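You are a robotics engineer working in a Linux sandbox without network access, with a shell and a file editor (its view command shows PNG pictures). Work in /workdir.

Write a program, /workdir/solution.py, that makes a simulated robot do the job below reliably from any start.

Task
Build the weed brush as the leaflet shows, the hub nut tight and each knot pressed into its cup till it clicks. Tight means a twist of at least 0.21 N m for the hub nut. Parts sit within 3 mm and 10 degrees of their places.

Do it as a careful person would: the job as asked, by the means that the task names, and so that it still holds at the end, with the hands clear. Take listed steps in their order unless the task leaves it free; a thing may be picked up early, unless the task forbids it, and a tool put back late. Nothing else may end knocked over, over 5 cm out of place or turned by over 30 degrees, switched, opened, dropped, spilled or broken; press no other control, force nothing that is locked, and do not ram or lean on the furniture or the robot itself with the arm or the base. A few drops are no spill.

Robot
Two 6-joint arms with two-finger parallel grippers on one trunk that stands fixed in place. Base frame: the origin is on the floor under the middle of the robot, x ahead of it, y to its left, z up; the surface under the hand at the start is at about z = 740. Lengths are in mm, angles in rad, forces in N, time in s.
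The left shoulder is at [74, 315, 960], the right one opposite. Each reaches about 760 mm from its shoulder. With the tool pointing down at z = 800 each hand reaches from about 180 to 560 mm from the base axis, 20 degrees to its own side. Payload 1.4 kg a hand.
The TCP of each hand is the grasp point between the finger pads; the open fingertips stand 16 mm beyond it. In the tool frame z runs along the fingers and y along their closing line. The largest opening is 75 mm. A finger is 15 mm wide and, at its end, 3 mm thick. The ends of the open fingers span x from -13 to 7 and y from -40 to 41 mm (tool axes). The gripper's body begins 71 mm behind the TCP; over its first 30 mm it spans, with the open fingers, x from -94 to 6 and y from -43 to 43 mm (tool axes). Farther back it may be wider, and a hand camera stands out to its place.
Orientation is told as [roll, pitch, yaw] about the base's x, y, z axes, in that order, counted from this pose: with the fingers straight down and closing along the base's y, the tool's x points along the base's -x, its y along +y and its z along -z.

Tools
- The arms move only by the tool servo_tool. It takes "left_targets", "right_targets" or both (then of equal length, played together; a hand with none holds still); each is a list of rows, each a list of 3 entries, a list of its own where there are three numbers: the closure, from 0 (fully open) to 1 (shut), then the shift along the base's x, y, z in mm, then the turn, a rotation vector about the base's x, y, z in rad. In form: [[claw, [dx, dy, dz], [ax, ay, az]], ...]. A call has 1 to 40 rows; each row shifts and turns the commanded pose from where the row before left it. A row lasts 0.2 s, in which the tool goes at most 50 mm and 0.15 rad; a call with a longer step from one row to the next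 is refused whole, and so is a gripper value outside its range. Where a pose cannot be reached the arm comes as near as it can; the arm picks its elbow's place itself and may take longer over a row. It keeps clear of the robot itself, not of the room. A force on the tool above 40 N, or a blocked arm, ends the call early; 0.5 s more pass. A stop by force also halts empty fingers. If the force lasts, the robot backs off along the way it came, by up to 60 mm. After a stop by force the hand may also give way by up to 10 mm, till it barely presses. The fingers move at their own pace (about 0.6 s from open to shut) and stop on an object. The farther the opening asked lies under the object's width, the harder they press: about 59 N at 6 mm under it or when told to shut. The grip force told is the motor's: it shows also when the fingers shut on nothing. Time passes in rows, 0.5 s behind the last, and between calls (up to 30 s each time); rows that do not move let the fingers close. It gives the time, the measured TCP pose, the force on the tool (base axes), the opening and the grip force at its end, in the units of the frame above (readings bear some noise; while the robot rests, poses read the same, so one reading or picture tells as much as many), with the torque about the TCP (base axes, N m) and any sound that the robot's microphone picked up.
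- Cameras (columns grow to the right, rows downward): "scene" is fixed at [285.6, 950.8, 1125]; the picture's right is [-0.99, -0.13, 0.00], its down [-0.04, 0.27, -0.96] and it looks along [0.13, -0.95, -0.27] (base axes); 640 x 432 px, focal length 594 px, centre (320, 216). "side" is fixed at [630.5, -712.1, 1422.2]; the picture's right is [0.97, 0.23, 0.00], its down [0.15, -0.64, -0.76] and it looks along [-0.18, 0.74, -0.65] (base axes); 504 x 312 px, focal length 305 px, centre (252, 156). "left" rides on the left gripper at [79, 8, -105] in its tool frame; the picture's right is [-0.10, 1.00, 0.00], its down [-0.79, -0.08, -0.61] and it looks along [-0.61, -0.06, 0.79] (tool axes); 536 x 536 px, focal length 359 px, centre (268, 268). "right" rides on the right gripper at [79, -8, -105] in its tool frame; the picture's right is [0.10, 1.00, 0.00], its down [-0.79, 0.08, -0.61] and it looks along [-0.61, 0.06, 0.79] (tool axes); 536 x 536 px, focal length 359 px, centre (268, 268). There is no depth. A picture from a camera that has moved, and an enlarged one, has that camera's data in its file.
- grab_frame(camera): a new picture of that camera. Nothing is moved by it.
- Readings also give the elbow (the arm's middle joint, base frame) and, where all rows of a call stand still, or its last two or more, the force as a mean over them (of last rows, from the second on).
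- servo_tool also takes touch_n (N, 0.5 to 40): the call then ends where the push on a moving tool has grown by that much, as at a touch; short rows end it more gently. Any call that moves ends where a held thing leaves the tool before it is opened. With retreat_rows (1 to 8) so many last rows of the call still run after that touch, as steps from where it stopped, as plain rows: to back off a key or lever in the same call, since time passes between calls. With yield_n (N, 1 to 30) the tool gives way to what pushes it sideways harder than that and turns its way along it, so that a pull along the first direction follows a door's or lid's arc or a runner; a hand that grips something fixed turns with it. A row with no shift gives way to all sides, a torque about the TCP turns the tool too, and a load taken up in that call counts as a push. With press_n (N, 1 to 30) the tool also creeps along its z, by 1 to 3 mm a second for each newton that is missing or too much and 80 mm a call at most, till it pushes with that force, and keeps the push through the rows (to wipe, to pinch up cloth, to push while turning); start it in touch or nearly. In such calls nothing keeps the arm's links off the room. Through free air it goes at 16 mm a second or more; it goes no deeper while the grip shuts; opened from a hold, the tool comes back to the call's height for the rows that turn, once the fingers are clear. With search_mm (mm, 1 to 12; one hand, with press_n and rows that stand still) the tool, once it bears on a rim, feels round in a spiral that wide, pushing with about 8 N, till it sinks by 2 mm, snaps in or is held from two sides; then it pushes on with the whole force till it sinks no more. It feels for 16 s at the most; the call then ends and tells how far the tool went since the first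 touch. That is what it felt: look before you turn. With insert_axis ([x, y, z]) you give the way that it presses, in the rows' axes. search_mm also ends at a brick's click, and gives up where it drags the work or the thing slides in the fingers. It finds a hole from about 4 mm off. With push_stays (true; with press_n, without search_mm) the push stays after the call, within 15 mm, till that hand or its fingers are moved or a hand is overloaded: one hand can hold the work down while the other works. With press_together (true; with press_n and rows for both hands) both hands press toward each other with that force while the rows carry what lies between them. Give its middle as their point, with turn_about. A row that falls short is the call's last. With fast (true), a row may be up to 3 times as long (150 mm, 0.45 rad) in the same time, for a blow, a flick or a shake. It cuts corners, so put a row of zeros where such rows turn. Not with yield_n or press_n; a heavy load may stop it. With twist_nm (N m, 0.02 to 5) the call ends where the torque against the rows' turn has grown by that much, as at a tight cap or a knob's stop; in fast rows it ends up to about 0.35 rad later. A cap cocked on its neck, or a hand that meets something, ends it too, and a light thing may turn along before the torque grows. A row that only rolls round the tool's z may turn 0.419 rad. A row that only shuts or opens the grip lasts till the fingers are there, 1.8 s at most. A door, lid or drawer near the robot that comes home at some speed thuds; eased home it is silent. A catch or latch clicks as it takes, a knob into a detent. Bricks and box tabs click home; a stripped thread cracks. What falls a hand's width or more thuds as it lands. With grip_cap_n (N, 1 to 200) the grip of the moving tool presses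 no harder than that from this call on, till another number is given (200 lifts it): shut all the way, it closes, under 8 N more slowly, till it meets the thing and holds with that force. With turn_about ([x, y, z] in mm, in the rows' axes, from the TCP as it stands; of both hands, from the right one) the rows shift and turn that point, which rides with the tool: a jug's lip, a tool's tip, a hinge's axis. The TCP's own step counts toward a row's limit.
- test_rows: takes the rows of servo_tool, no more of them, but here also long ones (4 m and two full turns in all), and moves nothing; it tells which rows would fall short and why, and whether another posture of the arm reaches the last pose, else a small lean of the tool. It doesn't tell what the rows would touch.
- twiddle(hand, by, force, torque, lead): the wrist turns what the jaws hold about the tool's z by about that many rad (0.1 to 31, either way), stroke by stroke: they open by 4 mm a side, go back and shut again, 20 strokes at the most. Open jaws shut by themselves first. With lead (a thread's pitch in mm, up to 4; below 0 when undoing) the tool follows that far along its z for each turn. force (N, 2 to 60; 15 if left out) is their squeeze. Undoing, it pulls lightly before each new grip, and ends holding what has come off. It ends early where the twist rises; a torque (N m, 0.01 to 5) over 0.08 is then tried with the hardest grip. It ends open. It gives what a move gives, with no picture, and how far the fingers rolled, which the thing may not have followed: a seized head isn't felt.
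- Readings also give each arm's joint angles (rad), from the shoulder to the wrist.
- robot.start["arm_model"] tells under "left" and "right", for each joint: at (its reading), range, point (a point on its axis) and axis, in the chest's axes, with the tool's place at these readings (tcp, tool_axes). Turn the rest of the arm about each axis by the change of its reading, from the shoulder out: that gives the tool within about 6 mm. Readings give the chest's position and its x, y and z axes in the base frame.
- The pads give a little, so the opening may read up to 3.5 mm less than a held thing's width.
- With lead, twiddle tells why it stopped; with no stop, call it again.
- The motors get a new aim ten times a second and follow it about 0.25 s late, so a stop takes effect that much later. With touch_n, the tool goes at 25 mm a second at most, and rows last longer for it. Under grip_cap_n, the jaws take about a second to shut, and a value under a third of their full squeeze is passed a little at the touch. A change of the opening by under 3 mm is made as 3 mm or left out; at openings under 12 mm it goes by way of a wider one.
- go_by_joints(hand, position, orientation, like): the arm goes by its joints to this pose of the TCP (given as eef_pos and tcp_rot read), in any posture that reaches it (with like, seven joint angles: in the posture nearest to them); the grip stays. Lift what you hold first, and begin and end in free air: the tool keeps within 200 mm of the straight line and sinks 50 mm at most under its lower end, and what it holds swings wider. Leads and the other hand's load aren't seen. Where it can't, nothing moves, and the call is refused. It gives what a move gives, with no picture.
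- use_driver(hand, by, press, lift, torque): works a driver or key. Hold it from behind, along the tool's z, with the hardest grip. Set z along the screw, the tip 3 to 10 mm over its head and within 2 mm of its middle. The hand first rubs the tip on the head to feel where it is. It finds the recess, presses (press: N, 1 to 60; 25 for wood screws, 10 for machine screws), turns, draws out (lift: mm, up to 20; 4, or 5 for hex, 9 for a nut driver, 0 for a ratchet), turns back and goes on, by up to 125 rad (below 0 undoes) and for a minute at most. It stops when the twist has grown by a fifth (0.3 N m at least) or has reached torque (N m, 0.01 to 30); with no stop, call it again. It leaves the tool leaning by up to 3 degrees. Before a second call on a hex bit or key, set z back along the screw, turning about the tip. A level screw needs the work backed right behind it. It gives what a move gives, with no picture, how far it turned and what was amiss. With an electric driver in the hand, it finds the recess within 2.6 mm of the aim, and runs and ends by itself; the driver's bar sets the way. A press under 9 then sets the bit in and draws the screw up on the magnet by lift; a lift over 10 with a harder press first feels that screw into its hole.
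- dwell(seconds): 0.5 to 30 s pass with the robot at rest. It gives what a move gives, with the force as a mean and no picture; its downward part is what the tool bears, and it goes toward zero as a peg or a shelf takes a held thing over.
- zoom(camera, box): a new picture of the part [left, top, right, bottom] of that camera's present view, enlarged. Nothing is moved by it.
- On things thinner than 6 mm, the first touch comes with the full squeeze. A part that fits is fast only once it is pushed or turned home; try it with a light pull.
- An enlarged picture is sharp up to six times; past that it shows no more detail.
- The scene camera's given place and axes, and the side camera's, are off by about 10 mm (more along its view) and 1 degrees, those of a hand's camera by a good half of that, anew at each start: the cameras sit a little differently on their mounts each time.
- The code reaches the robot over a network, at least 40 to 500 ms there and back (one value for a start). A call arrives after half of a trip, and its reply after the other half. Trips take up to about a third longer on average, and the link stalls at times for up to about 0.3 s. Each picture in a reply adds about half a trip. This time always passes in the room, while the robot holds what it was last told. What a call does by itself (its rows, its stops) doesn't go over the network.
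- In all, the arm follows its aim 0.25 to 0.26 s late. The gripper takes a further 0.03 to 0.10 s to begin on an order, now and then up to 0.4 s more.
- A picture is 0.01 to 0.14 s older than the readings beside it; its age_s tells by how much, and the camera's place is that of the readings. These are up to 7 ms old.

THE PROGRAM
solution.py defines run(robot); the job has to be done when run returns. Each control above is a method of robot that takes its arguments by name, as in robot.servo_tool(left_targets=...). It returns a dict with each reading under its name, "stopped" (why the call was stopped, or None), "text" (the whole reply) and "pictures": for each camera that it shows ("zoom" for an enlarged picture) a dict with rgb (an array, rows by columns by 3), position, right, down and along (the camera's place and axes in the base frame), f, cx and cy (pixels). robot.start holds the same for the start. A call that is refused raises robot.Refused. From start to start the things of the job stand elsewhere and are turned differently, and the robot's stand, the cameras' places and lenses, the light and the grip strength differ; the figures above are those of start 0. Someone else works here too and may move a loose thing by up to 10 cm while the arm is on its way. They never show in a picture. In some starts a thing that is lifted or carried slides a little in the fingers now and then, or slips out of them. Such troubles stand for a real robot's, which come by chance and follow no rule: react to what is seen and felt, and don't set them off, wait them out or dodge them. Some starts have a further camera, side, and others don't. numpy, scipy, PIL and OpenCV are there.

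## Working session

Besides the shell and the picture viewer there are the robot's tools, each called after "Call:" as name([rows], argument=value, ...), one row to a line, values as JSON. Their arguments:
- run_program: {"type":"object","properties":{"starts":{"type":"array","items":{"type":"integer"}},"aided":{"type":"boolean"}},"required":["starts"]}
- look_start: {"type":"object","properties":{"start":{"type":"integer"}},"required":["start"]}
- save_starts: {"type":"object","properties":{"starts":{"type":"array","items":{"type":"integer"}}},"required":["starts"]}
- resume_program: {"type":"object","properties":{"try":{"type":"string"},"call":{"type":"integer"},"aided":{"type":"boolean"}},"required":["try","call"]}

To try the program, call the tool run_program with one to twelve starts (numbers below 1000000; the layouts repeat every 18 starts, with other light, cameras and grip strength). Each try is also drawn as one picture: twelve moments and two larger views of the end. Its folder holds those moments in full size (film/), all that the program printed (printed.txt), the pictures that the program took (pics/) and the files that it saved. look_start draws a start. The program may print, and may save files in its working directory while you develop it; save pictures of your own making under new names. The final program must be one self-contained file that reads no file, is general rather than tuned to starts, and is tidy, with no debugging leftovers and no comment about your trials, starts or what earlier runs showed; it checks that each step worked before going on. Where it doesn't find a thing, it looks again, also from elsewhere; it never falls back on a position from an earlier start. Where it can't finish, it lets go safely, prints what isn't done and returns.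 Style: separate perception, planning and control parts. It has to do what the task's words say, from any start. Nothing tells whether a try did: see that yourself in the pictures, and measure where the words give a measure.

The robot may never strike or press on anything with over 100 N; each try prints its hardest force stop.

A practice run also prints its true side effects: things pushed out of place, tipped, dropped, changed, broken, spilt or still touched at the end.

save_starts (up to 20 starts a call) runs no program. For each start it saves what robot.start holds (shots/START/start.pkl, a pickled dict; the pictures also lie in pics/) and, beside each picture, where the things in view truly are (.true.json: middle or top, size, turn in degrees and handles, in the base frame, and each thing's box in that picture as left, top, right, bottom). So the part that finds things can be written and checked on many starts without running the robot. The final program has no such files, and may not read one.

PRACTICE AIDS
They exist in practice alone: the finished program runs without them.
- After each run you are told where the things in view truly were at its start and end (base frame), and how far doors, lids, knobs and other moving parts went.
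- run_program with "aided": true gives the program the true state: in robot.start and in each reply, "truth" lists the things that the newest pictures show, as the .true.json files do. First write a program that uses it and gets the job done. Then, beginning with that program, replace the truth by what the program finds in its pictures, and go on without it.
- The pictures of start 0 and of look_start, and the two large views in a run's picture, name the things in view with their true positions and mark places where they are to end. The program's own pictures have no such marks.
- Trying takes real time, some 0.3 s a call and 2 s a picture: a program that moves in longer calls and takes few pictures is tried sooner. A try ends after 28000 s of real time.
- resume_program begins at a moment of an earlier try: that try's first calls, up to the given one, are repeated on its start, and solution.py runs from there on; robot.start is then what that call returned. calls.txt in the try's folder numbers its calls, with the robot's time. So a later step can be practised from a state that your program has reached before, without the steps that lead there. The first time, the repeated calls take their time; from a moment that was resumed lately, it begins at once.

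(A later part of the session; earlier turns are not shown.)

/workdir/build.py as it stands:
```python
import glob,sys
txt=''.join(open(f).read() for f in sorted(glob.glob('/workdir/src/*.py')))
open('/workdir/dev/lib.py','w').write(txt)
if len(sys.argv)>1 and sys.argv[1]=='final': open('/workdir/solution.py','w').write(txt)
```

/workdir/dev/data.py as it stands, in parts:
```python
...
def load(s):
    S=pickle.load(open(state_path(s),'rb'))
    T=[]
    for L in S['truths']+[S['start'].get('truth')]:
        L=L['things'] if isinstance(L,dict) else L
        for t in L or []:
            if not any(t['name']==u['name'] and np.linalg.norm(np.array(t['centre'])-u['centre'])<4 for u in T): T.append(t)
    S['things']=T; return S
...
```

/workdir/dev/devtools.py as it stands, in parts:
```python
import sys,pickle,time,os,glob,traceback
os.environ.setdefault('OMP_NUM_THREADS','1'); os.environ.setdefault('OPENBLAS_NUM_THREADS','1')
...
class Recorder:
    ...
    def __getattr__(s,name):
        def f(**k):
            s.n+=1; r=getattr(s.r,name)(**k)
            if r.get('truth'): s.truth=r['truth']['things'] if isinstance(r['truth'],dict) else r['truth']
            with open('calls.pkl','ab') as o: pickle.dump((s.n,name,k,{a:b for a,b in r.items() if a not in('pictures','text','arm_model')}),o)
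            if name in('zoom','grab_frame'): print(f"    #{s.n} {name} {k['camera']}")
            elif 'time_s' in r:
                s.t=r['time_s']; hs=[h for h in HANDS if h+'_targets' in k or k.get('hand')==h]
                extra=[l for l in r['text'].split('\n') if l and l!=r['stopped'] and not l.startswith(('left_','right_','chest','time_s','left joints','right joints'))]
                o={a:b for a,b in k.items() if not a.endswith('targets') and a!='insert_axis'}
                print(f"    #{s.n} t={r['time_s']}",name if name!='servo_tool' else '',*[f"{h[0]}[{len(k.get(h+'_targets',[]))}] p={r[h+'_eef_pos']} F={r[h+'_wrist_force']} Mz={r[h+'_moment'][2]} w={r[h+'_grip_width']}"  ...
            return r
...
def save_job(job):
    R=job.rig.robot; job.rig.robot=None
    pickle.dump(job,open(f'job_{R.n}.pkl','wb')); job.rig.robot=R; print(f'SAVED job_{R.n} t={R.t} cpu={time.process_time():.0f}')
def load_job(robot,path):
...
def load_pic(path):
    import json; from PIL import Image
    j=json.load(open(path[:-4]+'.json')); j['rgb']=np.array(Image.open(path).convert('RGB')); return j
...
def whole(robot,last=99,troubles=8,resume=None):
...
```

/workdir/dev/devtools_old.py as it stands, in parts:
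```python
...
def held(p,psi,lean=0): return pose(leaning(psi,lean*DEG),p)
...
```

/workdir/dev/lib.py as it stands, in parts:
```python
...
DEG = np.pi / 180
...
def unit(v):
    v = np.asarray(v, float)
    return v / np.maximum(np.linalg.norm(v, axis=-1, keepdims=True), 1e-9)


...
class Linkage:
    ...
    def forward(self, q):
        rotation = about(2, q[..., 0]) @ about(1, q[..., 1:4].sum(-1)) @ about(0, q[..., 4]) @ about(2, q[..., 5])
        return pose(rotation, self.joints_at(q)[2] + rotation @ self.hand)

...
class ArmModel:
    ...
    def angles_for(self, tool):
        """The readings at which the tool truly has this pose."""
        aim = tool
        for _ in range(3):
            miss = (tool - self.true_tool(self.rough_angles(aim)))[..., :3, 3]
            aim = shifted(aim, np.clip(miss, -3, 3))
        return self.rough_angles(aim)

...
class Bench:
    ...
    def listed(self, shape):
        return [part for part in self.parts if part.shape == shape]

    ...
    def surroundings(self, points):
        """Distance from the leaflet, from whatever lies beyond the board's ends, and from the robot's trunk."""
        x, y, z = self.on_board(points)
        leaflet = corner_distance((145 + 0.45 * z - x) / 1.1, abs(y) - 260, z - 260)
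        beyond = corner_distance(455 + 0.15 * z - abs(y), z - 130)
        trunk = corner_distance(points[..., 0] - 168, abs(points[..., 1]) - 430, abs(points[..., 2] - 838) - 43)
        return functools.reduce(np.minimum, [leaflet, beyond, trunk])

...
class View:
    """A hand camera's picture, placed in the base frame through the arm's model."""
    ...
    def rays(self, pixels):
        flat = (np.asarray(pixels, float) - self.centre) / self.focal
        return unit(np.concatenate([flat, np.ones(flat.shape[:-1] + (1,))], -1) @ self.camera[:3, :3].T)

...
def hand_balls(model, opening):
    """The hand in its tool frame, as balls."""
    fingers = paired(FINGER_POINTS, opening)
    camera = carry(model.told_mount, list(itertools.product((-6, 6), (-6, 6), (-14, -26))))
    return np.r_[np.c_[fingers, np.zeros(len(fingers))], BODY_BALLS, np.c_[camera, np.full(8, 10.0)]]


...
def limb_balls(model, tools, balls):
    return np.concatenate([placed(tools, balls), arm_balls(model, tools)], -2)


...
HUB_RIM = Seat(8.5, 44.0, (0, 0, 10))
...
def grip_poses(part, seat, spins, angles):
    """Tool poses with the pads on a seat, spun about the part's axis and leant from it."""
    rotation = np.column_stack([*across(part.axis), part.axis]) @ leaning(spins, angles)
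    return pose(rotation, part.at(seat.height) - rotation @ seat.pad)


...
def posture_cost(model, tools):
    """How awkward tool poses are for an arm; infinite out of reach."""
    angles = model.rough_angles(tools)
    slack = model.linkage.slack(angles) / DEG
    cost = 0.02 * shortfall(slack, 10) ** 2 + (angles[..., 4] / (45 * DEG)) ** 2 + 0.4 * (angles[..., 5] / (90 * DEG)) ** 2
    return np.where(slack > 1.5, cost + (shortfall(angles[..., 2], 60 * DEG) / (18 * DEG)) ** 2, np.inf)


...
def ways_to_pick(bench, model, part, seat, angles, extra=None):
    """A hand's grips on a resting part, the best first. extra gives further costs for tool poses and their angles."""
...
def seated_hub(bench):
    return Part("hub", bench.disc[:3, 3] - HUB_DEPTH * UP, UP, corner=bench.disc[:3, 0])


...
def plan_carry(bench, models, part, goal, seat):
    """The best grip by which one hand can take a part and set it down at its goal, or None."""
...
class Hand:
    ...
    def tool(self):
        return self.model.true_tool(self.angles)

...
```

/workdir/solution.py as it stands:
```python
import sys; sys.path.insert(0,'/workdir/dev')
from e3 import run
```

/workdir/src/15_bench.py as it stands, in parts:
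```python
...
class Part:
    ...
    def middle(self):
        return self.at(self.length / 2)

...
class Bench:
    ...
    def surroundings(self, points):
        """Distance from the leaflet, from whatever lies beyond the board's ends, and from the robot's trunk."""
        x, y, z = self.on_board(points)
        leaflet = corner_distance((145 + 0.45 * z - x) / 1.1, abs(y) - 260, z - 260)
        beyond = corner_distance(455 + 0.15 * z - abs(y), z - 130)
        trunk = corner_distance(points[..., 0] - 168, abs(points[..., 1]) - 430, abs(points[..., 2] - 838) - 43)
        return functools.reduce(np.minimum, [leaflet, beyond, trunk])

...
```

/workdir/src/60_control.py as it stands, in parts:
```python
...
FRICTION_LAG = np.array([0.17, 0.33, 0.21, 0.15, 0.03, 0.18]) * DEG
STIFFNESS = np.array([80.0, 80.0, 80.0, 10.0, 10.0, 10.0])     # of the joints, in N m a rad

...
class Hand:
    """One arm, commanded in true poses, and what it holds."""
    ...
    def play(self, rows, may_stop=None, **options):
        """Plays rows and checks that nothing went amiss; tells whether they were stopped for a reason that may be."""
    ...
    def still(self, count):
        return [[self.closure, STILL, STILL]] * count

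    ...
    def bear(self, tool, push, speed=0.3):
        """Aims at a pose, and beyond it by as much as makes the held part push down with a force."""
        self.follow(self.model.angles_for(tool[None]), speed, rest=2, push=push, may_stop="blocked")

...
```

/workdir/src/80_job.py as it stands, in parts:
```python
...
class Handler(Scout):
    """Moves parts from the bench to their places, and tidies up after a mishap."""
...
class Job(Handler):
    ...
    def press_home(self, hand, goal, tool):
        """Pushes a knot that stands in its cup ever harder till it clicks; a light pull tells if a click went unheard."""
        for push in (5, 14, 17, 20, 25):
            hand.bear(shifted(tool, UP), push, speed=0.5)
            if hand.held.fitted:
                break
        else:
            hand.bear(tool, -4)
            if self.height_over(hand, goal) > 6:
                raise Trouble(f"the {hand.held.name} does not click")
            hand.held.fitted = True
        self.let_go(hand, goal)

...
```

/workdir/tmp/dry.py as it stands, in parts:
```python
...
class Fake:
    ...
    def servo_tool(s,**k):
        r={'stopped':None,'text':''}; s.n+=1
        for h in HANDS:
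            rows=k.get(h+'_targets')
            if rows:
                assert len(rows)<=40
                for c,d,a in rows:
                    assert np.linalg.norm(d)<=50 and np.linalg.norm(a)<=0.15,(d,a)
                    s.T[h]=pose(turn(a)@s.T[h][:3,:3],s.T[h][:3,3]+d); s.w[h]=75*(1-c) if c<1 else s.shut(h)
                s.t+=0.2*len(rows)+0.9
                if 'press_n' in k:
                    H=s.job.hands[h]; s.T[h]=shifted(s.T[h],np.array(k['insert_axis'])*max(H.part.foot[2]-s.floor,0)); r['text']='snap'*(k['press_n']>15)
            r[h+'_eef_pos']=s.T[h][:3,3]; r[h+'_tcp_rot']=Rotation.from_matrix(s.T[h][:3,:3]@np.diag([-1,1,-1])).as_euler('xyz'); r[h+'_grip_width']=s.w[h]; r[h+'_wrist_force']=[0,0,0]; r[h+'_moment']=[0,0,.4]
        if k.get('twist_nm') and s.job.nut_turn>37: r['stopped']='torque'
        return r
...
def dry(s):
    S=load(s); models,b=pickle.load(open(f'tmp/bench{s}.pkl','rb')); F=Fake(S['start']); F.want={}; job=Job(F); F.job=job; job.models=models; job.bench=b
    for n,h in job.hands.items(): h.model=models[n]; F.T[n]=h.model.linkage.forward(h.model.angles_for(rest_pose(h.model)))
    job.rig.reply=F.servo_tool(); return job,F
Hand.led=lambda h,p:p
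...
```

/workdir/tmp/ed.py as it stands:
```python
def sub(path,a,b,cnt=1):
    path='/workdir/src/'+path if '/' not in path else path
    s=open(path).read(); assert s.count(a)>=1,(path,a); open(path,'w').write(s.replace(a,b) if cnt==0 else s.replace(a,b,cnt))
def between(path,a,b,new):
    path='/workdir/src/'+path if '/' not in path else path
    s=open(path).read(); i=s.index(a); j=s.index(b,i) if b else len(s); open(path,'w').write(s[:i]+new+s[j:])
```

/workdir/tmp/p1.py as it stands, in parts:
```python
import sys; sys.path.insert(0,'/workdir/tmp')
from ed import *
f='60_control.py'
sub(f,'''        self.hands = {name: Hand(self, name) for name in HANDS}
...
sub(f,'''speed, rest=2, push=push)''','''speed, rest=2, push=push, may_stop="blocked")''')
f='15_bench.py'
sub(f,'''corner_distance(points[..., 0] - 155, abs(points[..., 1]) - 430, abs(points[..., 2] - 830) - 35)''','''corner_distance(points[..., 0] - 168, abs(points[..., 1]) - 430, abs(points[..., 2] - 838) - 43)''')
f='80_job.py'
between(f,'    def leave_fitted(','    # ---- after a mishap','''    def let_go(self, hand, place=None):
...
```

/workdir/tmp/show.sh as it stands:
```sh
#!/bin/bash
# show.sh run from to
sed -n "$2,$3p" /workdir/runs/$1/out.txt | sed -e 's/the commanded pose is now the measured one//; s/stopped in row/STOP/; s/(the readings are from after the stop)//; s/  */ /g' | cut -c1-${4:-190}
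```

```bash
cd /workdir && grep -B1 -E "^   bear|^SCALE" runs/028_start36/out.txt | grep -E "#|bear|SCALE" | sed -E 's/.*(F=\[[^]]*\]).*w=[0-9.]+(.*)/\1\2/; s/ off .*//; s/the commanded pose.*one//; s/stopped in row//; s/.stops so far: [0-9].//g; s/\[\]//' | awk '/bear/{print $0" "p; next} /SCALE/{print; next} {p=$0}' | sed 's/  */ /g' | paste - - | cut -c1-170; tmp/show.sh 028_start36 1 999 200 | sed -n '/===== 7/,/===== 8/p' | grep -vE "bear|height" | head -60
```

```text
 bear 0 F=[1.5, 0.6, 0.1] 	 bear 5 F=[2.3, -1.5, 7.2] 
 bear 14 F=[0.6, 0.1, 13.1] 	 bear 17 F=[-0.2, 0.3, 16.0] ['heard: snap']
 bear 0 F=[2.8, -2.1, 2.7] 	 bear 3 F=[-0.4, -1.0, 2.1] 
 bear 5 F=[-1.0, -0.2, 5.6] 	SCALE [1, 1, 1, 1, 1, 1]
 bear 9 F=[-1.0, 0.7, 8.8] 	 bear 11 F=[0.7, -0.3, 10.4] 
 bear 12 F=[0.5, -0.6, 12.7] 	 bear 13 F=[1.0, -1.2, 13.4] 
 bear 14 F=[0.8, 0.8, 12.5] ['heard: snap']	 bear 16 F=[1.1, -0.6, 15.6] 
 bear 18 F=[-1.0, 1.1, 16.6] 	 bear 20 F=[-1.5, 0.9, 19.2] 
 bear 22 F=[0.3, 0.8, 2.4] 4 (left hand): the arm was blocked; 	 bear 0 F=[-2.1, 1.1, 0.1] 
SCALE [1, 1, 1, 0.5, 1, 1]	 bear 16 F=[-1.5, 1.7, 16.7] 
 bear 19 F=[-3.3, 1.8, 20.6] 	 bear 22 F=[-3.2, 2.2, 22.7] 
 bear 25 F=[-4.4, 2.6, 25.7] 	 bear 28 F=[-2.4, 2.2, 3.0] 3 (left hand): the arm was blocked; 
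 bear 0 F=[-1.2, 1.0, 0.4] 	SCALE [1, 1, 0.3, 0.3, 1, 1]
 bear 16 F=[-4.9, 3.8, 17.0] 	 bear 19 F=[-5.4, 2.6, 19.5] 
 bear 22 F=[-5.1, 3.6, 23.2] 	 bear 25 F=[-6.5, 4.4, 26.2] 
 bear 28 F=[-0.4, 0.3, 1.4] 4 (left hand): the arm was blocked; 	 bear 0 F=[1.0, -0.1, 0.7] 
 bear 5 F=[2.3, -1.4, 5.8] 	 bear 0 F=[0.1, -0.1, 0.3] 
 bear 5 F=[0.5, 0.5, 5.7] 	SCALE [1, 1, 1, 1, 1, 1]
 bear 9 F=[0.5, 0.7, 9.3] 	 bear 11 F=[-0.2, 0.9, 11.6] 
 bear 12 F=[-0.4, 0.3, 11.9] 	 bear 13 F=[0.6, 1.3, 12.6] ['heard: snap', ]
 bear 14 F=[-1.0, 0.2, 12.1] 	 bear 16 F=[1.1, 1.4, 1.1] 4 (right hand): the arm was blocked; 
 bear 0 F=[-0.8, -0.2, 0.1] 	SCALE [1, 1, 1, 0.5, 1, 1]
 bear 16 F=[-2.1, -0.8, 16.4] 	 bear 19 F=[-2.2, -1.3, 20.1] 
 bear 22 F=[-2.9, -3.1, 23.0] 	 bear 25 F=[-0.8, -1.4, 1.5] 4 (right hand): the arm was blocked; 
 bear 0 F=[-1.2, -0.6, 0.9] 	SCALE [1, 1, 0.3, 0.3, 1, 1]
 bear 16 F=[-3.6, -2.7, 15.1] 	 bear 19 F=[-5.4, -5.2, 18.1] 
 bear 22 F=[-4.9, -5.3, 20.9] 	 bear 25 F=[-5.8, -5.6, 24.3] 
 bear 28 F=[-5.8, -6.3, 26.8] 	 bear 0 F=[2.7, 1.6, -1.1] 
 bear 5 F=[1.5, 0.3, 6.7] 	 bear 0 F=[-0.1, 0.4, -0.6] 
 bear 5 F=[-0.6, 0.1, 5.5] 	 bear 14 F=[-0.1, -0.9, 13.2] 
 bear 17 F=[-0.2, 0.4, 16.1] ['heard: snap', ]	 bear 0 F=[-2.2, 1.5, 4.4] 
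 bear 3 F=[0.3, 0.5, 1.4] 	 bear 5 F=[0.2, 0.1, 7.5] 
 bear 14 F=[-1.4, 0.4, 14.9] ['heard: snap', ]	
===== 7 press in white knot 4
PICK left white knot [603.32 222.88 758.75] [-0.42 -0.9 0.09] seat 11.5 angle -70 open 26.0 cost 0.4
 #293 t=711.5 r[16] p=[279.4, -404.0, 983.1] F=[1.7, 0.4, 0.4] Mz=-0.05 w=34.1 ['stops so far: 5']
 #294 t=715.7 l[17] p=[592.1, 225.0, 833.2] F=[-0.1, 0.7, 0.6] Mz=0.04 w=35.4 ['stops so far: 5']
 #295 zoom left
 seen white knot [602.92 224.94 758.75] ax=[-0.39 -0.92 0.09] tilt=84.8 | ERR [ 2.1 2.9 -0.6] tilt=85 yaw=-4.0 white knot q 1.0 open 26.0 cost 0.5
 #296 t=717.9 l[4] p=[600.0, 232.2, 796.8] F=[-1.5, 0.4, -0.7] Mz=0.01 w=25.5 ['stops so far: 5']
 off [-0.1 -1. 0.9] 0.4 elbow 58
 #297 t=719.3 l[3] p=[604.0, 234.9, 786.5] F=[1.1, -0.6, 0.9] Mz=-0.01 w=25.5 ['stops so far: 5']
 off [ 1.5 -0. 0.2] 0.4 elbow 58
 #298 t=720.8 l[4] p=[606.6, 238.8, 770.4] F=[-2.1, 0.1, 0.5] Mz=0.02 w=25.5 ['stops so far: 5']
 off [-0.4 0.9 1.3] 0.3 elbow 56
 #299 t=722.1 l[2] p=[608.0, 238.4, 770.3] F=[0.2, 0.5, 0.1] Mz=0.0 w=12.5 ['stops so far: 5']
 take True 12.5 part in tool [ 1.02 1.31 12.53] [ 0.94 0. -0.34]
 #300 t=723.5 l[3] p=[604.1, 239.5, 782.8] F=[0.9, -0.1, -0.8] Mz=-0.01 w=12.5 ['stops so far: 5']
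 off [-4. 0.6 -4.4] 1.0 elbow 55
PASS from left to seat 52.0
 #301 t=726.9 l[11] p=[348.5, 74.5, 889.2] F=[1.4, -0.5, -0.6] Mz=0.01 w=12.5 ['stops so far: 5']
 #302 t=733.3 r[28] p=[260.4, 14.1, 928.6] F=[-0.3, -0.5, 1.4] Mz=-0.02 w=44.2 ['stops so far: 5']
 #303 zoom right
 inhand q 0.88 dfoot [ 0.89 -1.05 0.9 ] dtop [-0.33 -0.32 -0.9 ] white knot [332.69 71.12 885.82] ax=[-0.85 -0.3 0.43] tilt=64.7 | ERR [ 1.9 -0.9 -0.6] tilt=63 yaw=-29.0 white knot
 #304 t=735.7 r[5] p=[284.0, 40.1, 913.4] F=[-1.0, -0.7, 0.5] Mz=-0.03 w=44.2 ['stops so far: 5']
 off [-0.5 0.9 -0.2] 0.5 elbow 147
 #305 t=737.1 r[3] p=[290.8, 45.8, 910.7] F=[-1.1, -0.6, -0.5] Mz=-0.04 w=44.2 ['stops so far: 5']
 off [-0.6 0.5 1.1] 0.2 elbow 145
 #306 t=738.8 r[4] p=[302.4, 55.7, 901.5] F=[-0.4, 0.3, 0.4] Mz=-0.02 w=44.2 ['stops so far: 5']
 off [-1.1 -0.6 -1.1] 0.3 elbow 143
 #307 t=740.1 r[2] p=[303.1, 55.8, 902.6] F=[-0.2, -0.4, -0.3] Mz=-0.05 w=22.9 ['stops so far: 5']
 take True 22.9 part in tool [-0.1 -0.23 7.61] [-0.34 0. -0.94]
 #308 t=741.5 l[2] p=[348.1, 75.1, 889.2] F=[1.6, -0.2, -0.6] Mz=-0.01 w=25.5 ['stops so far: 5']
 #309 t=743.0 l[4] p=[356.5, 76.2, 955.8] F=[-1.0, 0.2, -0.3] Mz=-0.04 w=25.5 ['stops so far: 5']
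 off [-0.7 -3.9 2.1] 0.4 elbow 72
ENTER right [504.84 -25.18 759.5 ] lean 20
 #310 t=746.0 l[11] p=[274.9, 408.0, 975.9] F=[0.5, 0.2, 0.8] Mz=0.02 w=25.5 ['stops so far: 5']
 #311 t=750.0 r[16] p=[498.6, -27.6, 847.8] F=[-1.7, -1.6, -0.1] Mz=0.01 w=22.9 ['stops so far: 5']
 #312 t=753.9 l[15] p=[429.8, 103.7, 962.1] F=[-0.6, 1.1, -0.4] Mz=0.0 w=74.8 ['stops so far: 5']
 #313 zoom right
 #314 zoom left
 disc (array([507. , 31.7]), -1.23) []
 disc (array([506.4, 30.9]), -1.34) []
 inhand q 1.48 dfoot [1.74 0.92 0.11] dtop [1.81 0.8 0.11] white knot [505.67 -25.26 817.4 ] ax=[-0. 0. 1.] tilt=0.2 | ERR [1.9 0.7 2. ] tilt=1 yaw=-86.0 white knot
 #315 t=756.6 r[3] p=[498.4, -26.8, 840.1] F=[-1.4, -0.2, -1.1] Mz=0.0 w=22.9 ['stops so far: 5']
 off [-0.4 -0.1 -0.4] 0.4 elbow 63
 #316 t=758.7 r[7] p=[498.2, -26.3, 826.4] F=[-0.1, 0.4, -0.6] Mz=0.02 w=22.9 ['stops so far: 5']
 #317 t=760.7 r[6] p=[496.8, -25.7, 822.3] F=[-0.6, 0.1, 5.5] Mz=-0.02 w=22.9 ['stops so far: 5']
 #318 t=762.7 r[6] p=[496.0, -26.4, 820.4] F=[-0.1, -0.9, 13.2] Mz=-0.02 w=22.9 ['stops so far: 5']
 #319 t=764.2 r[4] p=[495.4, -25.9, 818.5] F=[-0.2, 0.4, 16.1] Mz=0.06 w=22.9 ['heard: snap', 'stops so far: 5']
 #320 t=766.5 r[8] p=[498.4, -25.0, 822.8] F=[0.0, -0.1, -0.3] Mz=0.04 w=22.9 ['stops so far: 5']
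 #321 t=767.9 r[2] p=[498.6, -25.0, 822.9] F=[0.0, 0.2, -0.1] Mz=0.01 w=35.0 ['stops so far: 5']
 #322 t=769.5 r[4] p=[483.7, -33.2, 862.7] F=[1.5, 1.0, -0.4] Mz=-0.01 w=35.0 ['stops so far: 5']
 off [-1.5 -1.1 -2.3] 0.4 elbow 67
SAVED job_322 t=769.5 cpu=12
===== 8 press in white knot 5
```

```bash
cd /workdir
cat > tmp/p2.py <<'EOF'
import sys; sys.path.insert(0,'/workdir/tmp')
from ed import *
sub('60_control.py','[80.0, 80.0, 80.0, 10.0, 10.0, 10.0]','[80.0, 80.0, 80.0, 14.0, 10.0, 10.0]')
sub('80_job.py','(5, 14, 17, 20, 25)','(5, 17, 20, 23, 26)')
f='tmp/dry.py'
between(f,"                if 'press_n' in k:","            r[h+'_eef_pos']","")
sub(f,"LAST={}","""def bear(h,tool,push,speed=0):
    F=h.rig.robot; F.T[h.name]=h.model.linkage.forward(h.model.angles_for(tool)); h.play(h.still(6))
    if push>10: h.held.fitted=True
Hand.bear=bear
_follow=Hand.follow
Hand.follow=lambda h,path,speed=1.0,rest=0,push=None,**k:_follow(h,path,speed,rest,None,**k)
Handler.aim=lambda j,h,g:g
LAST={}""")
sub(f,"job.rig.reply=F.servo_tool(); return job,F","""for m in models.values(): m.heading,m.backlash,m.note=0,0,lambda t:None
    job.rig.reply=F.servo_tool(); return job,F""")
EOF
python3 tmp/p2.py && python3 build.py && (timeout 560 ./py tmp/dry.py 34 24 33 18 19 > tmp/dry1.txt 2>&1 & timeout 560 ./py tmp/dry.py 20 21 22 23 25 > tmp/dry2.txt 2>&1; wait; cut -c1-400 tmp/dry1.txt tmp/dry2.txt)
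```

```text
34 sim 1181 calls 501 cpu 24 left [[], [], []] [('hub', 'no hand can bring the hub to its place', [])]
24 sim 1175 calls 480 cpu 47 left [[], [], []] [('hub', 'no hand can bring the hub to its place', [])]
33 sim 1208 calls 498 cpu 44 left [[], [], []] [('hub', 'no hand can bring the hub to its place', [])]
18 sim 1180 calls 493 cpu 34 left [[], [], []] []
19 sim 1142 calls 467 cpu 37 left [[], [], []] []
20 sim 1253 calls 512 cpu 43 left [[], [], []] []
21 sim 1199 calls 506 cpu 33 left [[], [], []] []
22 sim 1276 calls 512 cpu 52 left [[], [], []] []
23 sim 1281 calls 522 cpu 47 left [[], [], []] []
25 sim 1240 calls 520 cpu 42 left [[], [], []] []
```

```bash
cd /workdir && cat > tmp/hub.py <<'EOF'
import sys; sys.path.insert(0,'/workdir/tmp')
from dry import *
for s in (34,24,33):
    job,F=dry(s); b=job.bench; hub,=b.listed('hub'); print(s,'hub',hub.middle,hub.axis,hub.corner,'disc',b.disc[:3,3],'clear',hub.clearness)
    for n,m in job.models.items():
        g=ways_to_pick(b,m,hub,HUB_RIM,LEANS); print(n,len(g),[(round(x.cost,1),round(x.angle/DEG)) for x in g[:4]])
        spins, angles = (grid.ravel() for grid in np.meshgrid(np.arange(0, 360, 5) * DEG, LEANS))
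        tools=grip_poses(hub,HUB_RIM,spins,angles); c=posture_cost(m,tools); ok=np.isfinite(c)&(tools[:,2,2]<-.4)
        if ok.any():
            L=limb_balls(m,tools[ok],hand_balls(m,56)); sur=(b.surroundings(L[...,:3])-L[...,3]).min(-1); print('  n',ok.sum(),'surround max',sur.max(),'min cost',c[ok].min(),[ (round(a/DEG),round(sur[angles[ok]==a].max())) for a in LEANS if (angles[ok]==a).any()])
EOF
./py tmp/hub.py; grep -n -B3 -A12 "!!!" runs/024_start52/out.txt | cut -c1-200 | head -70
```

```text
34 hub [197.34  38.33 755.38] [-0.2  -0.25  0.95] [-0.77  0.64  0.01] disc [548.9  -45.44 771.  ] clear 0.5905774630400836
left 0 []
  n 416 surround max -2.679349141472148 min cost 0.029951948284435724 [(5, -28), (10, -36), (15, -41), (20, -41), (25, -39), (30, -33), (35, -27), (40, -19), (45, -13), (50, -3)]
right 0 []
  n 381 surround max -6.113412479864081 min cost 0.004213551240555268 [(5, -31), (10, -39), (15, -41), (20, -41), (25, -40), (30, -37), (35, -30), (40, -22), (45, -14), (50, -6)]
24 hub [270.92 192.58 757.6 ] [-0.37  0.    0.93] [-0.46  0.87 -0.19] disc [456.87  31.44 771.  ] clear 0.7566039457907086
left 0 []
  n 9 surround max -3.494513042662277 min cost 2.226688853160812 [(25, -3), (30, -16), (35, -28), (40, -39), (45, -54)]
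right 4 [(2.6, 40), (2.7, 40), (3.1, 40), (4.1, 40)]
  n 405 surround max 48.758035904451276 min cost 0.02816297878441321 [(5, 14), (10, 12), (15, 8), (20, 8), (25, 7), (30, 16), (35, 23), (40, 31), (45, 38), (50, 49)]
33 hub [270.47 135.79 756.99] [-0.38 -0.02  0.92] [-0.57  0.79 -0.22] disc [456.49  30.35 771.  ] clear 0.7139223374002878
left 0 []
  n 205 surround max 26.03774188203954 min cost 0.12243110372075408 [(5, 12), (10, 8), (15, 5), (20, -5), (25, -4), (30, 3), (35, 10), (40, 16), (45, 21), (50, 26)]
right 0 []
  n 408 surround max 49.22435353668175 min cost 0.037183285366668276 [(5, 12), (10, 9), (15, 5), (20, 6), (25, 5), (30, 14), (35, 24), (40, 31), (45, 39), (50, 49)]
95-    #86 t=183.5  l[2] p=[211.7, 55.3, 781.0] F=[4.1, -0.5, 5.2] Mz=-0.07 w=53.9   
96-    #87 t=185.1  l[5] p=[236.2, 52.4, 821.7] F=[-0.6, -0.5, -0.1] Mz=0.04 w=53.9   
97-      off [-4.  -1.9 -6.7] 0.6 elbow 98
98:!!! the left hand did not get hold of the hub ['<module>', 'run', 'whole', 'go_on', 'persist', 'fit_hub', 'carry_to', 'pick']
99-Trouble: the left hand did not get hold of the hub.
100-PICK left hub [197.42  37.37 755.22] [-0.23 -0.23  0.95] seat 8.5 angle 50 open 56.0 cost 8.3
101-    #88 t=188.2  l[9] p=[228.1, 51.9, 854.6] F=[0.3, 0.5, 0.2] Mz=0.01 w=66.0   
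102-    #89 zoom left
103-    #90 t=191.0  l[9] p=[244.5, 59.9, 823.4] F=[0.3, -0.2, -0.3] Mz=-0.01 w=66.0   
104-    #91 zoom left
105-  seen hub [196.77  37.36 754.73] ax=[-0.22 -0.23  0.95] tilt=18.6 corner=21.7 | ERR [-3.  -1.6  0.3] tilt=20 yaw=-66.0 drive hub q 0.56 open 56.0 cost 1.3
106-    #92 t=193.1  l[4] p=[221.5, 58.7, 792.7] F=[0.6, -0.2, -0.3] Mz=-0.03 w=56.1   
107-      off [-1.   1.3  0.7] 0.4 elbow 104
108-    #93 t=194.3  l[3] p=[217.4, 56.8, 783.4] F=[1.4, -0.1, 0.4] Mz=-0.01 w=56.1   
109-      off [ 0.4 -0.1 -0.2] 0.3 elbow 105
110-    #94 t=195.7  l[4] p=[210.2, 57.2, 774.6] F=[5.0, -0.3, 5.4] Mz=-0.15 w=56.1   
--
114-    #96 t=197.5  l[2] p=[210.2, 57.3, 774.7] F=[4.8, 0.5, 5.4] Mz=-0.14 w=56.1   
115-    #97 t=199.2  l[5] p=[238.5, 56.5, 816.7] F=[-0.2, -0.3, -0.8] Mz=0.03 w=56.1   
116-      off [-4.4 -3.2 -5.9] 0.8 elbow 99
117:!!! the left hand did not get hold of the hub ['<module>', 'run', 'whole', 'go_on', 'persist', 'fit_hub', 'carry_to', 'pick']
118-Trouble: the left hand did not get hold of the hub.
119-    #98 t=205.0  l[26] p=[281.3, 394.4, 980.0] F=[-1.5, -0.3, -0.2] Mz=-0.01 w=75.0   
120-    #99 t=209.8  l[21] p=[190.9, 116.5, 898.7] F=[0.7, -0.2, -0.3] Mz=-0.02 w=75.0   
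121-    #100 zoom left
122-    #101 t=212.4  l[9] p=[278.0, 32.1, 901.9] F=[-0.5, 1.1, 0.1] Mz=-0.03 w=75.0   
123-    #102 zoom left
124-    #103 t=214.8  l[8] p=[360.0, -39.7, 897.5] F=[-0.8, 1.2, 0.3] Mz=0.02 w=75.0   
125-    #104 zoom left
126-    #105 t=217.2  l[8] p=[422.3, 62.8, 896.1] F=[0.4, -1.6, 0.2] Mz=-0.01 w=75.0   
127-    #106 zoom left
128-    #107 t=219.5  l[8] p=[354.5, 136.2, 900.1] F=[0.8, -1.1, 0.0] Mz=-0.01 w=75.0   
129-    #108 zoom left
--
170-    #143 t=285.6  l[2] p=[211.6, 55.2, 780.6] F=[4.5, 0.5, 5.2] Mz=-0.1 w=53.9   
171-    #144 t=287.2  l[5] p=[236.8, 52.5, 822.4] F=[-0.1, -0.2, -0.3] Mz=0.03 w=53.9   
172-      off [-3.4 -1.4 -6.2] 0.5 elbow 97
173:!!! the left hand did not get hold of the hub ['<module>', 'run', 'whole', 'go_on', 'persist', 'fit_hub', 'carry_to', 'pick']
174-Trouble: the left hand did not get hold of the hub.
175-PICK left hub [197.34  37.33 755.22] [-0.23 -0.23  0.95] seat 8.5 angle 50 open 56.0 cost 8.3
176-    #145 t=290.3  l[9] p=[228.0, 51.9, 854.7] F=[-0.5, 0.2, -0.4] Mz=-0.03 w=66.0   
177-    #146 zoom left
178-    #147 t=292.9  l[9] p=[243.0, 59.9, 823.3] F=[-0.4, 0.1, 1.6] Mz=0.01 w=66.0   
179-    #148 zoom left
180-  seen hub [197.07  37.52 755.  ] ax=[-0.22 -0.23  0.95] tilt=18.5 corner=22.1 | ERR [-2.7 -1.5  0.6] tilt=20 yaw=-66.0 drive hub q 0.58 open 56.0 cost 1.3
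181-    #149 t=295.0  l[4] p=[223.0, 58.3, 791.5] F=[0.1, -0.2, 0.4] Mz=-0.02 w=56.1   
182-      off [ 0.3  0.6 -0.7] 0.2 elbow 104
183-    #150 t=296.2  l[3] p=[216.6, 57.7, 783.7] F=[0.0, 0.8, 0.1] Mz=-0.02 w=56.1   
184-      off [-0.6  0.6 -0.3] 0.6 elbow 105
185-    #151 t=297.6  l[4] p=[210.5, 57.2, 774.9] F=[3.2, 0.4, 4.3] Mz=-0.1 w=56.1   
--
189-    #153 t=299.4  l[2] p=[210.3, 57.2, 774.8] F=[3.6, 1.0, 5.0] Mz=-0.12 w=56.1   
190-    #154 t=301.0  l[5] p=[239.1, 56.9, 816.9] F=[-1.0, -0.9, 0.0] Mz=0.01 w=56.1   
191-      off [-3.9 -3.1 -5.9] 0.5 elbow 99
192:!!! the left hand did not get hold of the hub ['<module>', 'run', 'whole', 'go_on', 'persist', 'fit_hub', 'carry_to', 'pick']
193-Trouble: the left hand did not get hold of the hub.
194-PICK left hub [197.07  37.52 755.  ] [-0.22 -0.23  0.95] seat 8.5 angle 50 open 56.0 cost 8.4
195-    #155 t=304.1  l[9] p=[228.5, 51.8, 854.9] F=[1.0, 0.0, 1.7] Mz=-0.01 w=66.0   
196-    #156 zoom left
197-    #157 t=306.7  l[9] p=[242.7, 61.2, 823.9] F=[-0.6, 0.5, -0.1] Mz=0.02 w=66.0   
198-    #158 zoom left
199-  seen hub [197.6   37.6  755.47] ax=[-0.22 -0.23  0.95] tilt=18.7 corner=23.5 | ERR [-2.2 -1.4  1.1] tilt=20 yaw=-66.0 drive hub q 0.58 open 56.0 cost 1.3
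200-    #159 t=308.8  l[4] p=[223.1, 58.1, 791.1] F=[-0.5, 0.9, 1.0] Mz=0.03 w=56.1   
201-      off [ 0.   0.4 -1.6] 0.4 elbow 104
202-    #160 t=310.0  l[3] p=[217.0, 56.8, 784.4] F=[0.0, 0.3, 1.3] Mz=0.03 w=56.1   
203-      off [-0.7 -0.5  0. ] 0.3 elbow 105
204-    #161 t=311.4  l[4] p=[211.1, 56.4, 775.2] F=[3.5, 0.2, 3.9] Mz=-0.07 w=56.1   
--
208-    #163 t=313.2  l[2] p=[210.9, 56.4, 775.1] F=[4.3, -0.7, 5.6] Mz=-0.09 w=56.1   
209-    #164 t=314.8  l[5] p=[238.9, 58.0, 816.8] F=[-1.2, -0.2, -0.5] Mz=-0.03 w=56.1   
```

```bash
cd /workdir && ls runs/024_start52/pics | sed -n 40,70p | tr '\n' ' '; ls runs/024_start52/film; cat mont.py | head -20
```

```text
043_right.png 045_right.json 045_right.png 048_right.json 048_right.png 052_zoom.json 052_zoom.png 054_zoom.json 054_zoom.png 056_zoom.json 056_zoom.png 059_zoom.json 059_zoom.png 061_zoom.json 061_zoom.png 063_zoom.json 063_zoom.png 066_zoom.json 066_zoom.png 068_zoom.json 068_zoom.png 070_zoom.json 070_zoom.png 074_zoom.json 074_zoom.png 076_zoom.json 076_zoom.png 079_zoom.json 079_zoom.png 081_zoom.json 081_zoom.png 00_0s.png
01_17s.png
02_30s.png
03_49s.png
04_62s.png
05_104s.png
06_120s.png
07_174s.png
08_196s.png
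09_236s.png
10_276s.png
11_315s.png
import sys, numpy as np
from PIL import Image, ImageDraw
def mont(files, out, cols=3, w=640, labels=None):
    ims=[Image.open(f).convert('RGB') if isinstance(f,str) else Image.fromarray(f) for f in files]
    ims=[i.resize((w,int(i.height*w/i.width)),Image.LANCZOS) for i in ims]
    h=max(i.height for i in ims); rows=(len(ims)+cols-1)//cols
    M=Image.new('RGB',(cols*w,rows*h))
    for k,i in enumerate(ims):
        M.paste(i,((k%cols)*w,(k//cols)*h))
        l=labels[k] if labels else (files[k][-28:] if isinstance(files[k],str) else str(k))
        ImageDraw.Draw(M).text(((k%cols)*w+3,(k//cols)*h+3),l,fill=(255,255,0))
    M.save(out)
if __name__=='__main__':
    mont(sys.argv[4:],sys.argv[1],int(sys.argv[2]),int(sys.argv[3]))
```

View /workdir/runs/024_start52/film/08_196s.png

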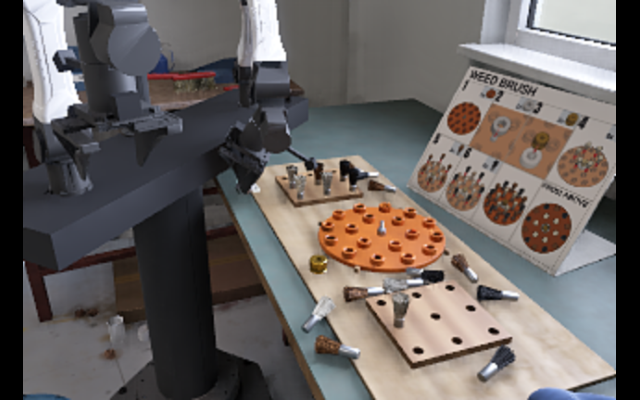

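```bash
cd /workdir && ls runs/024_start52/pics | grep png | sed -n 38,60p | tr '\n' ' '; ls runs/024_start52/pics | grep "^000"; python3 mont.py tmp/m.png 3 500 runs/024_start52/pics/000_scene.png $(ls runs/024_start52/pics/{089,091,100,102}_zoom.png 2>/dev/null) runs/024_start52/film/07_174s.png
```

```text
088_zoom.png 090_zoom.png 093_zoom.png 097_zoom.png 099_zoom.png 108_zoom.png 110_zoom.png 121_zoom.png 123_zoom.png 125_zoom.png 127_zoom.png 129_zoom.png 132_zoom.png 134_zoom.png 136_zoom.png 138_zoom.png 142_zoom.png 144_zoom.png 146_zoom.png 148_zoom.png 150_zoom.png 152_zoom.png 155_zoom.png 000_left.json
000_left.png
000_right.json
000_right.png
000_scene.json
000_scene.png
000_side.json
000_side.png
```

```bash
cd /workdir && python3 mont.py tmp/m.png 4 380 runs/024_start52/pics/{079,081,093,097,099,108,110,121}_zoom.png; ls runs/024_start52/pics | grep png | sed -n 30,40p | tr '\n' ' '; grep -E "zoom" runs/024_start52/calls.txt | sed -n 18,32p | cut -c1-120
```

```text
068_zoom.png 070_zoom.png 074_zoom.png 076_zoom.png 079_zoom.png 081_zoom.png 083_zoom.png 086_zoom.png 088_zoom.png 090_zoom.png 093_zoom.png 76 134.3 s zoom
79 174.5 s zoom
81 177.1 s zoom
89 188.3 s zoom
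91 191.1 s zoom
100 209.9 s zoom
102 212.5 s zoom
104 214.9 s zoom
106 217.3 s zoom
108 219.6 s zoom
110 222.2 s zoom
112 224.6 s zoom
114 226.9 s zoom
116 229.3 s zoom
119 236.3 s zoom
```

View /workdir/tmp/m.png

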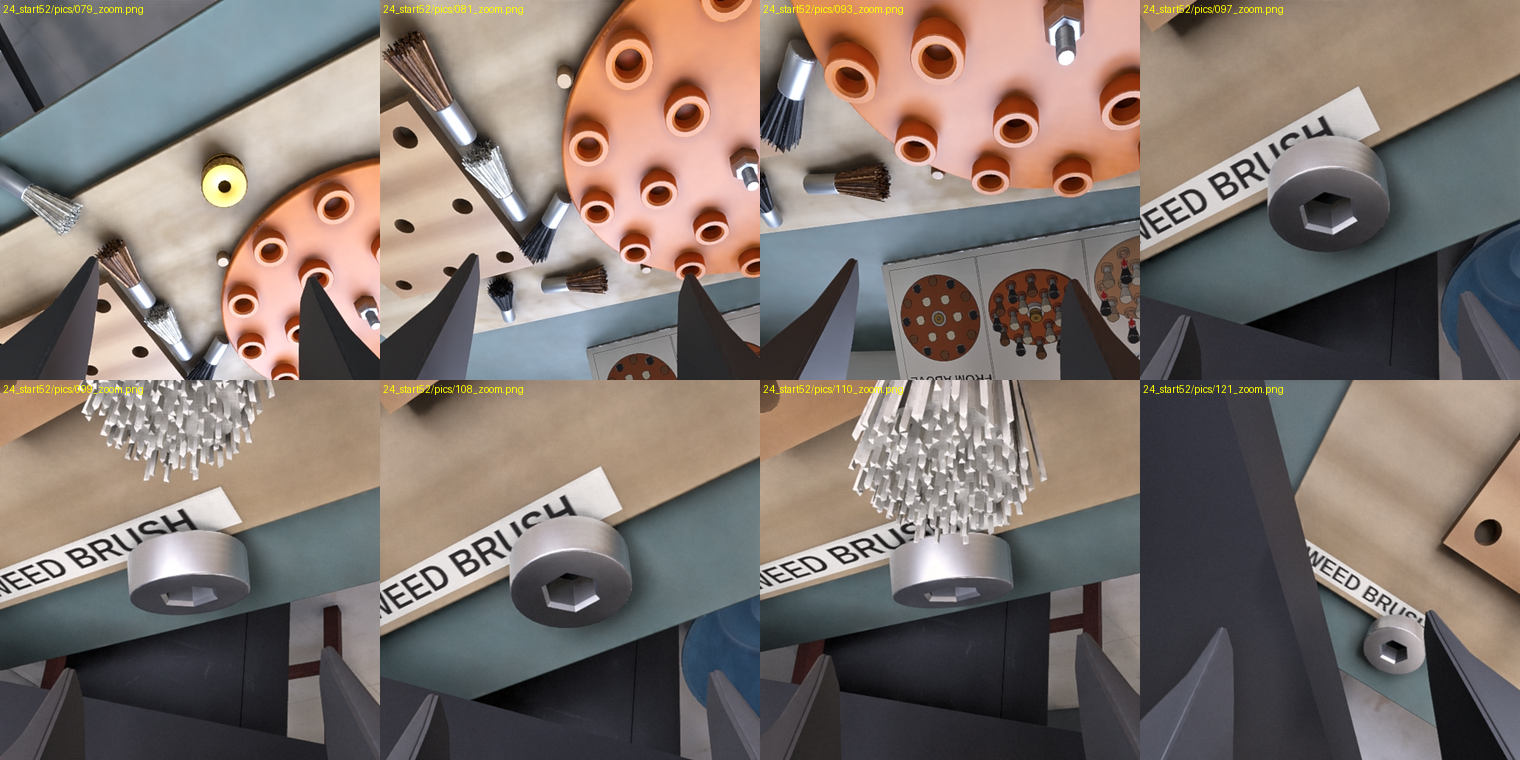

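```bash
cd /workdir && cat > tmp/bar.py <<'EOF'
import sys; sys.path.insert(0,'/workdir/dev')
from devtools import *
job=pickle.load(open('runs/024_start52/job_77.pkl','rb')); m=job.models['left']; m.heading,m.backlash=0,0
E={'097':[(0,297),(280,378)],'099':[(0,298),(290,355)],'108':[(0,300),(235,378)],'110':[(0,298),(290,352)],'121':[(128,0),(222,380)],'121u':[(85,10),(190,380)]}
for k,px in E.items():
    v=View(load_pic(f'runs/024_start52/pics/{k[:3]}_zoom.png'),m,70); r=v.rays(np.array(px)*v.size[0]/380.)
    n=unit(np.cross(*r)); print(k,'eye',v.eye,'n',n.round(3), 'x at z', [(z,[round(v.eye[0]+q[0]/q[2]*(z-v.eye[2]),1) for q in r]) for z in (800,820,840,860,880)])
print(job.bench.board.round(2))
EOF
./py tmp/bar.py
```

```text
097 eye [309.52  41.8  945.56] n [-0.71  0.01  0.7 ] x at z [(800, [165.3, 164.6]), (820, [185.1, 184.5]), (840, [205.0, 204.5]), (860, [224.8, 224.4]), (880, [244.6, 244.3])]
099 eye [355.25  67.53 877.95] n [-0.39 -0.    0.92] x at z [(800, [173.1, 174.0]), (820, [219.8, 220.5]), (840, [266.6, 267.0]), (860, [313.3, 313.5]), (880, [360.0, 360.0])]
108 eye [321.22  47.59 938.47] n [-0.65  0.06  0.76] x at z [(800, [164.3, 155.7]), (820, [187.0, 179.6]), (840, [209.6, 203.5]), (860, [232.3, 227.4]), (880, [255.0, 251.3])]
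110 eye [363.19  73.66 862.07] n [-0.31  0.01  0.95] x at z [(800, [174.4, 168.7]), (820, [235.2, 231.3]), (840, [296.0, 294.0]), (860, [356.9, 356.7]), (880, [417.7, 419.4])]
121 eye [ 214.92  147.57 1009.65] n [-0.97  0.01  0.23] x at z [(800, [165.7, 163.1]), (820, [170.4, 168.0]), (840, [175.1, 173.0]), (860, [179.8, 177.9]), (880, [184.5, 182.9])]
121u eye [ 214.92  147.57 1009.65] n [-0.94  0.01  0.33] x at z [(800, [143.7, 139.9]), (820, [150.5, 147.1]), (840, [157.3, 154.2]), (860, [164.1, 161.4]), (880, [170.9, 168.5])]
[[  0.71  -0.71   0.   549.2 ]
 [  0.71   0.71   0.   -45.88]
 [  0.     0.     1.   771.  ]
 [  0.     0.     0.     1.  ]]
```

```bash
cd /workdir && python3 - <<'EOF'
import sys; sys.path.insert(0,'/workdir/tmp')
from ed import *
sub('15_bench.py','points[..., 0] - 168, abs(points[..., 1]) - 430, abs(points[..., 2] - 838) - 43','points[..., 0] - 166, abs(points[..., 1]) - 430, abs(points[..., 2] - 831) - 36')
EOF
python3 build.py && cat >> tmp/hub.py <<'EOF'
    g=plan_carry(b,job.models,hub,seated_hub(b),HUB_RIM); print(' carry',g and (g.hand,g.cost,g.angle/DEG,g.tool[:3,2],g.tool[:3,0]))
    print([ (p.name,p.middle.round()) for p in b.parts if np.linalg.norm(p.middle-hub.middle)<200])
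EOF
./py tmp/hub.py
```

```text
34 hub [197.34  38.33 755.38] [-0.2  -0.25  0.95] [-0.77  0.64  0.01] disc [548.9  -45.44 771.  ] clear 0.5905774630400836
left 3 [(5.2, 50), (6.8, 50), (7.2, 50)]
  n 416 surround max 1.941919304023827 min cost 0.029951948284435724 [(5, -22), (10, -30), (15, -38), (20, -33), (25, -30), (30, -23), (35, -17), (40, -10), (45, -5), (50, 2)]
right 0 []
  n 381 surround max -4.113412479864081 min cost 0.004213551240555268 [(5, -24), (10, -32), (15, -36), (20, -34), (25, -30), (30, -25), (35, -22), (40, -20), (45, -12), (50, -4)]
 carry ('left', 12.287264796447687, 50.0, array([-0.58, -0.06, -0.82]), array([ 0.75,  0.37, -0.55]))
[('white knot', array([304.,  64., 780.])), ('brown knot', array([346., 107., 780.])), ('white knot', array([344.,  25., 780.])), ('white knot', array([385.,  69., 780.])), ('hub', array([197.,  38., 755.]))]
24 hub [270.92 192.58 757.6 ] [-0.37  0.    0.93] [-0.46  0.87 -0.19] disc [456.87  31.44 771.  ] clear 0.7566039457907086
left 0 []
  n 9 surround max 4.6367994778051695 min cost 2.226688853160812 [(25, 5), (30, -11), (35, -14), (40, -25), (45, -40)]
right 4 [(0.7, 40), (1.7, 35), (1.9, 40), (2.4, 35)]
  n 405 surround max 51.676809273621174 min cost 0.02816297878441321 [(5, 22), (10, 21), (15, 19), (20, 18), (25, 15), (30, 18), (35, 25), (40, 33), (45, 41), (50, 52)]
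 carry ('right', 4.674007330483824, 10.0, array([ 0.36,  0.17, -0.92]), array([ 0.06, -0.99, -0.16]))
[('brown knot', array([386., 180., 759.])), ('white knot', array([437., 184., 759.])), ('hub', array([271., 193., 758.])), ('white knot', array([362., 225., 780.])), ('white knot', array([360., 336., 780.])), ('white knot', array([277.,  53., 756.]))]
33 hub [270.47 135.79 756.99] [-0.38 -0.02  0.92] [-0.57  0.79 -0.22] disc [456.49  30.35 771.  ] clear 0.7139223374002878
left 14 [(4.5, 5), (4.9, 5), (5.0, 5), (5.1, 5)]
  n 205 surround max 28.09076469882728 min cost 0.12243110372075408 [(5, 20), (10, 18), (15, 17), (20, -3), (25, -2), (30, 5), (35, 12), (40, 18), (45, 23), (50, 28)]
right 5 [(2.0, 45), (2.6, 45), (3.6, 45), (5.0, 20)]
  n 408 surround max 52.017776613950375 min cost 0.037183285366668276 [(5, 20), (10, 19), (15, 17), (20, 15), (25, 13), (30, 16), (35, 26), (40, 33), (45, 41), (50, 52)]
 carry ('left', 6.478481706848482, 5.0, array([ 0.38, -0.07, -0.92]), array([ 0.03,  1.  , -0.06]))
[('white knot', array([323., 324., 759.])), ('hub', array([270., 136., 757.])), ('white knot', array([418., 192., 759.])), ('brown knot', array([420., 225., 780.])), ('white knot', array([364., 195., 780.]))]
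```

```bash
cd /workdir && python3 - <<'EOF'
import sys; sys.path.insert(0,'/workdir/tmp')
from ed import *
sub('dev/devtools.py',"cpu={time.process_time():.0f}')","cpu={time.process_time():.0f} rss={resource.getrusage(0).ru_maxrss//1024} clock={time.strftime(\"%H:%M\")}')")
sub('dev/devtools.py',"import sys,pickle","import resource,sys,pickle")
sub('dev/devtools.py',"if l and l!=r['stopped'] and not l.startswith((","if l and l!=r['stopped'] and not l.startswith(('stops so far',")
EOF
cat > solution.py <<'EOF'
import sys; sys.path.insert(0,'/workdir/dev')
from devtools import *
def run(robot): whole(robot,troubles=7)
EOF
(nohup sh -c 'while true; do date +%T; free -m | sed -n 2p; uptime | sed "s/.*load/load/"; sleep 60; done' > tmp/mem.log 2>&1 &) ; free -m
```

```text
               total        used        free      shared  buff/cache   available
Mem:            3984         329        3292          13         585        3655
Swap:              0           0           0
```

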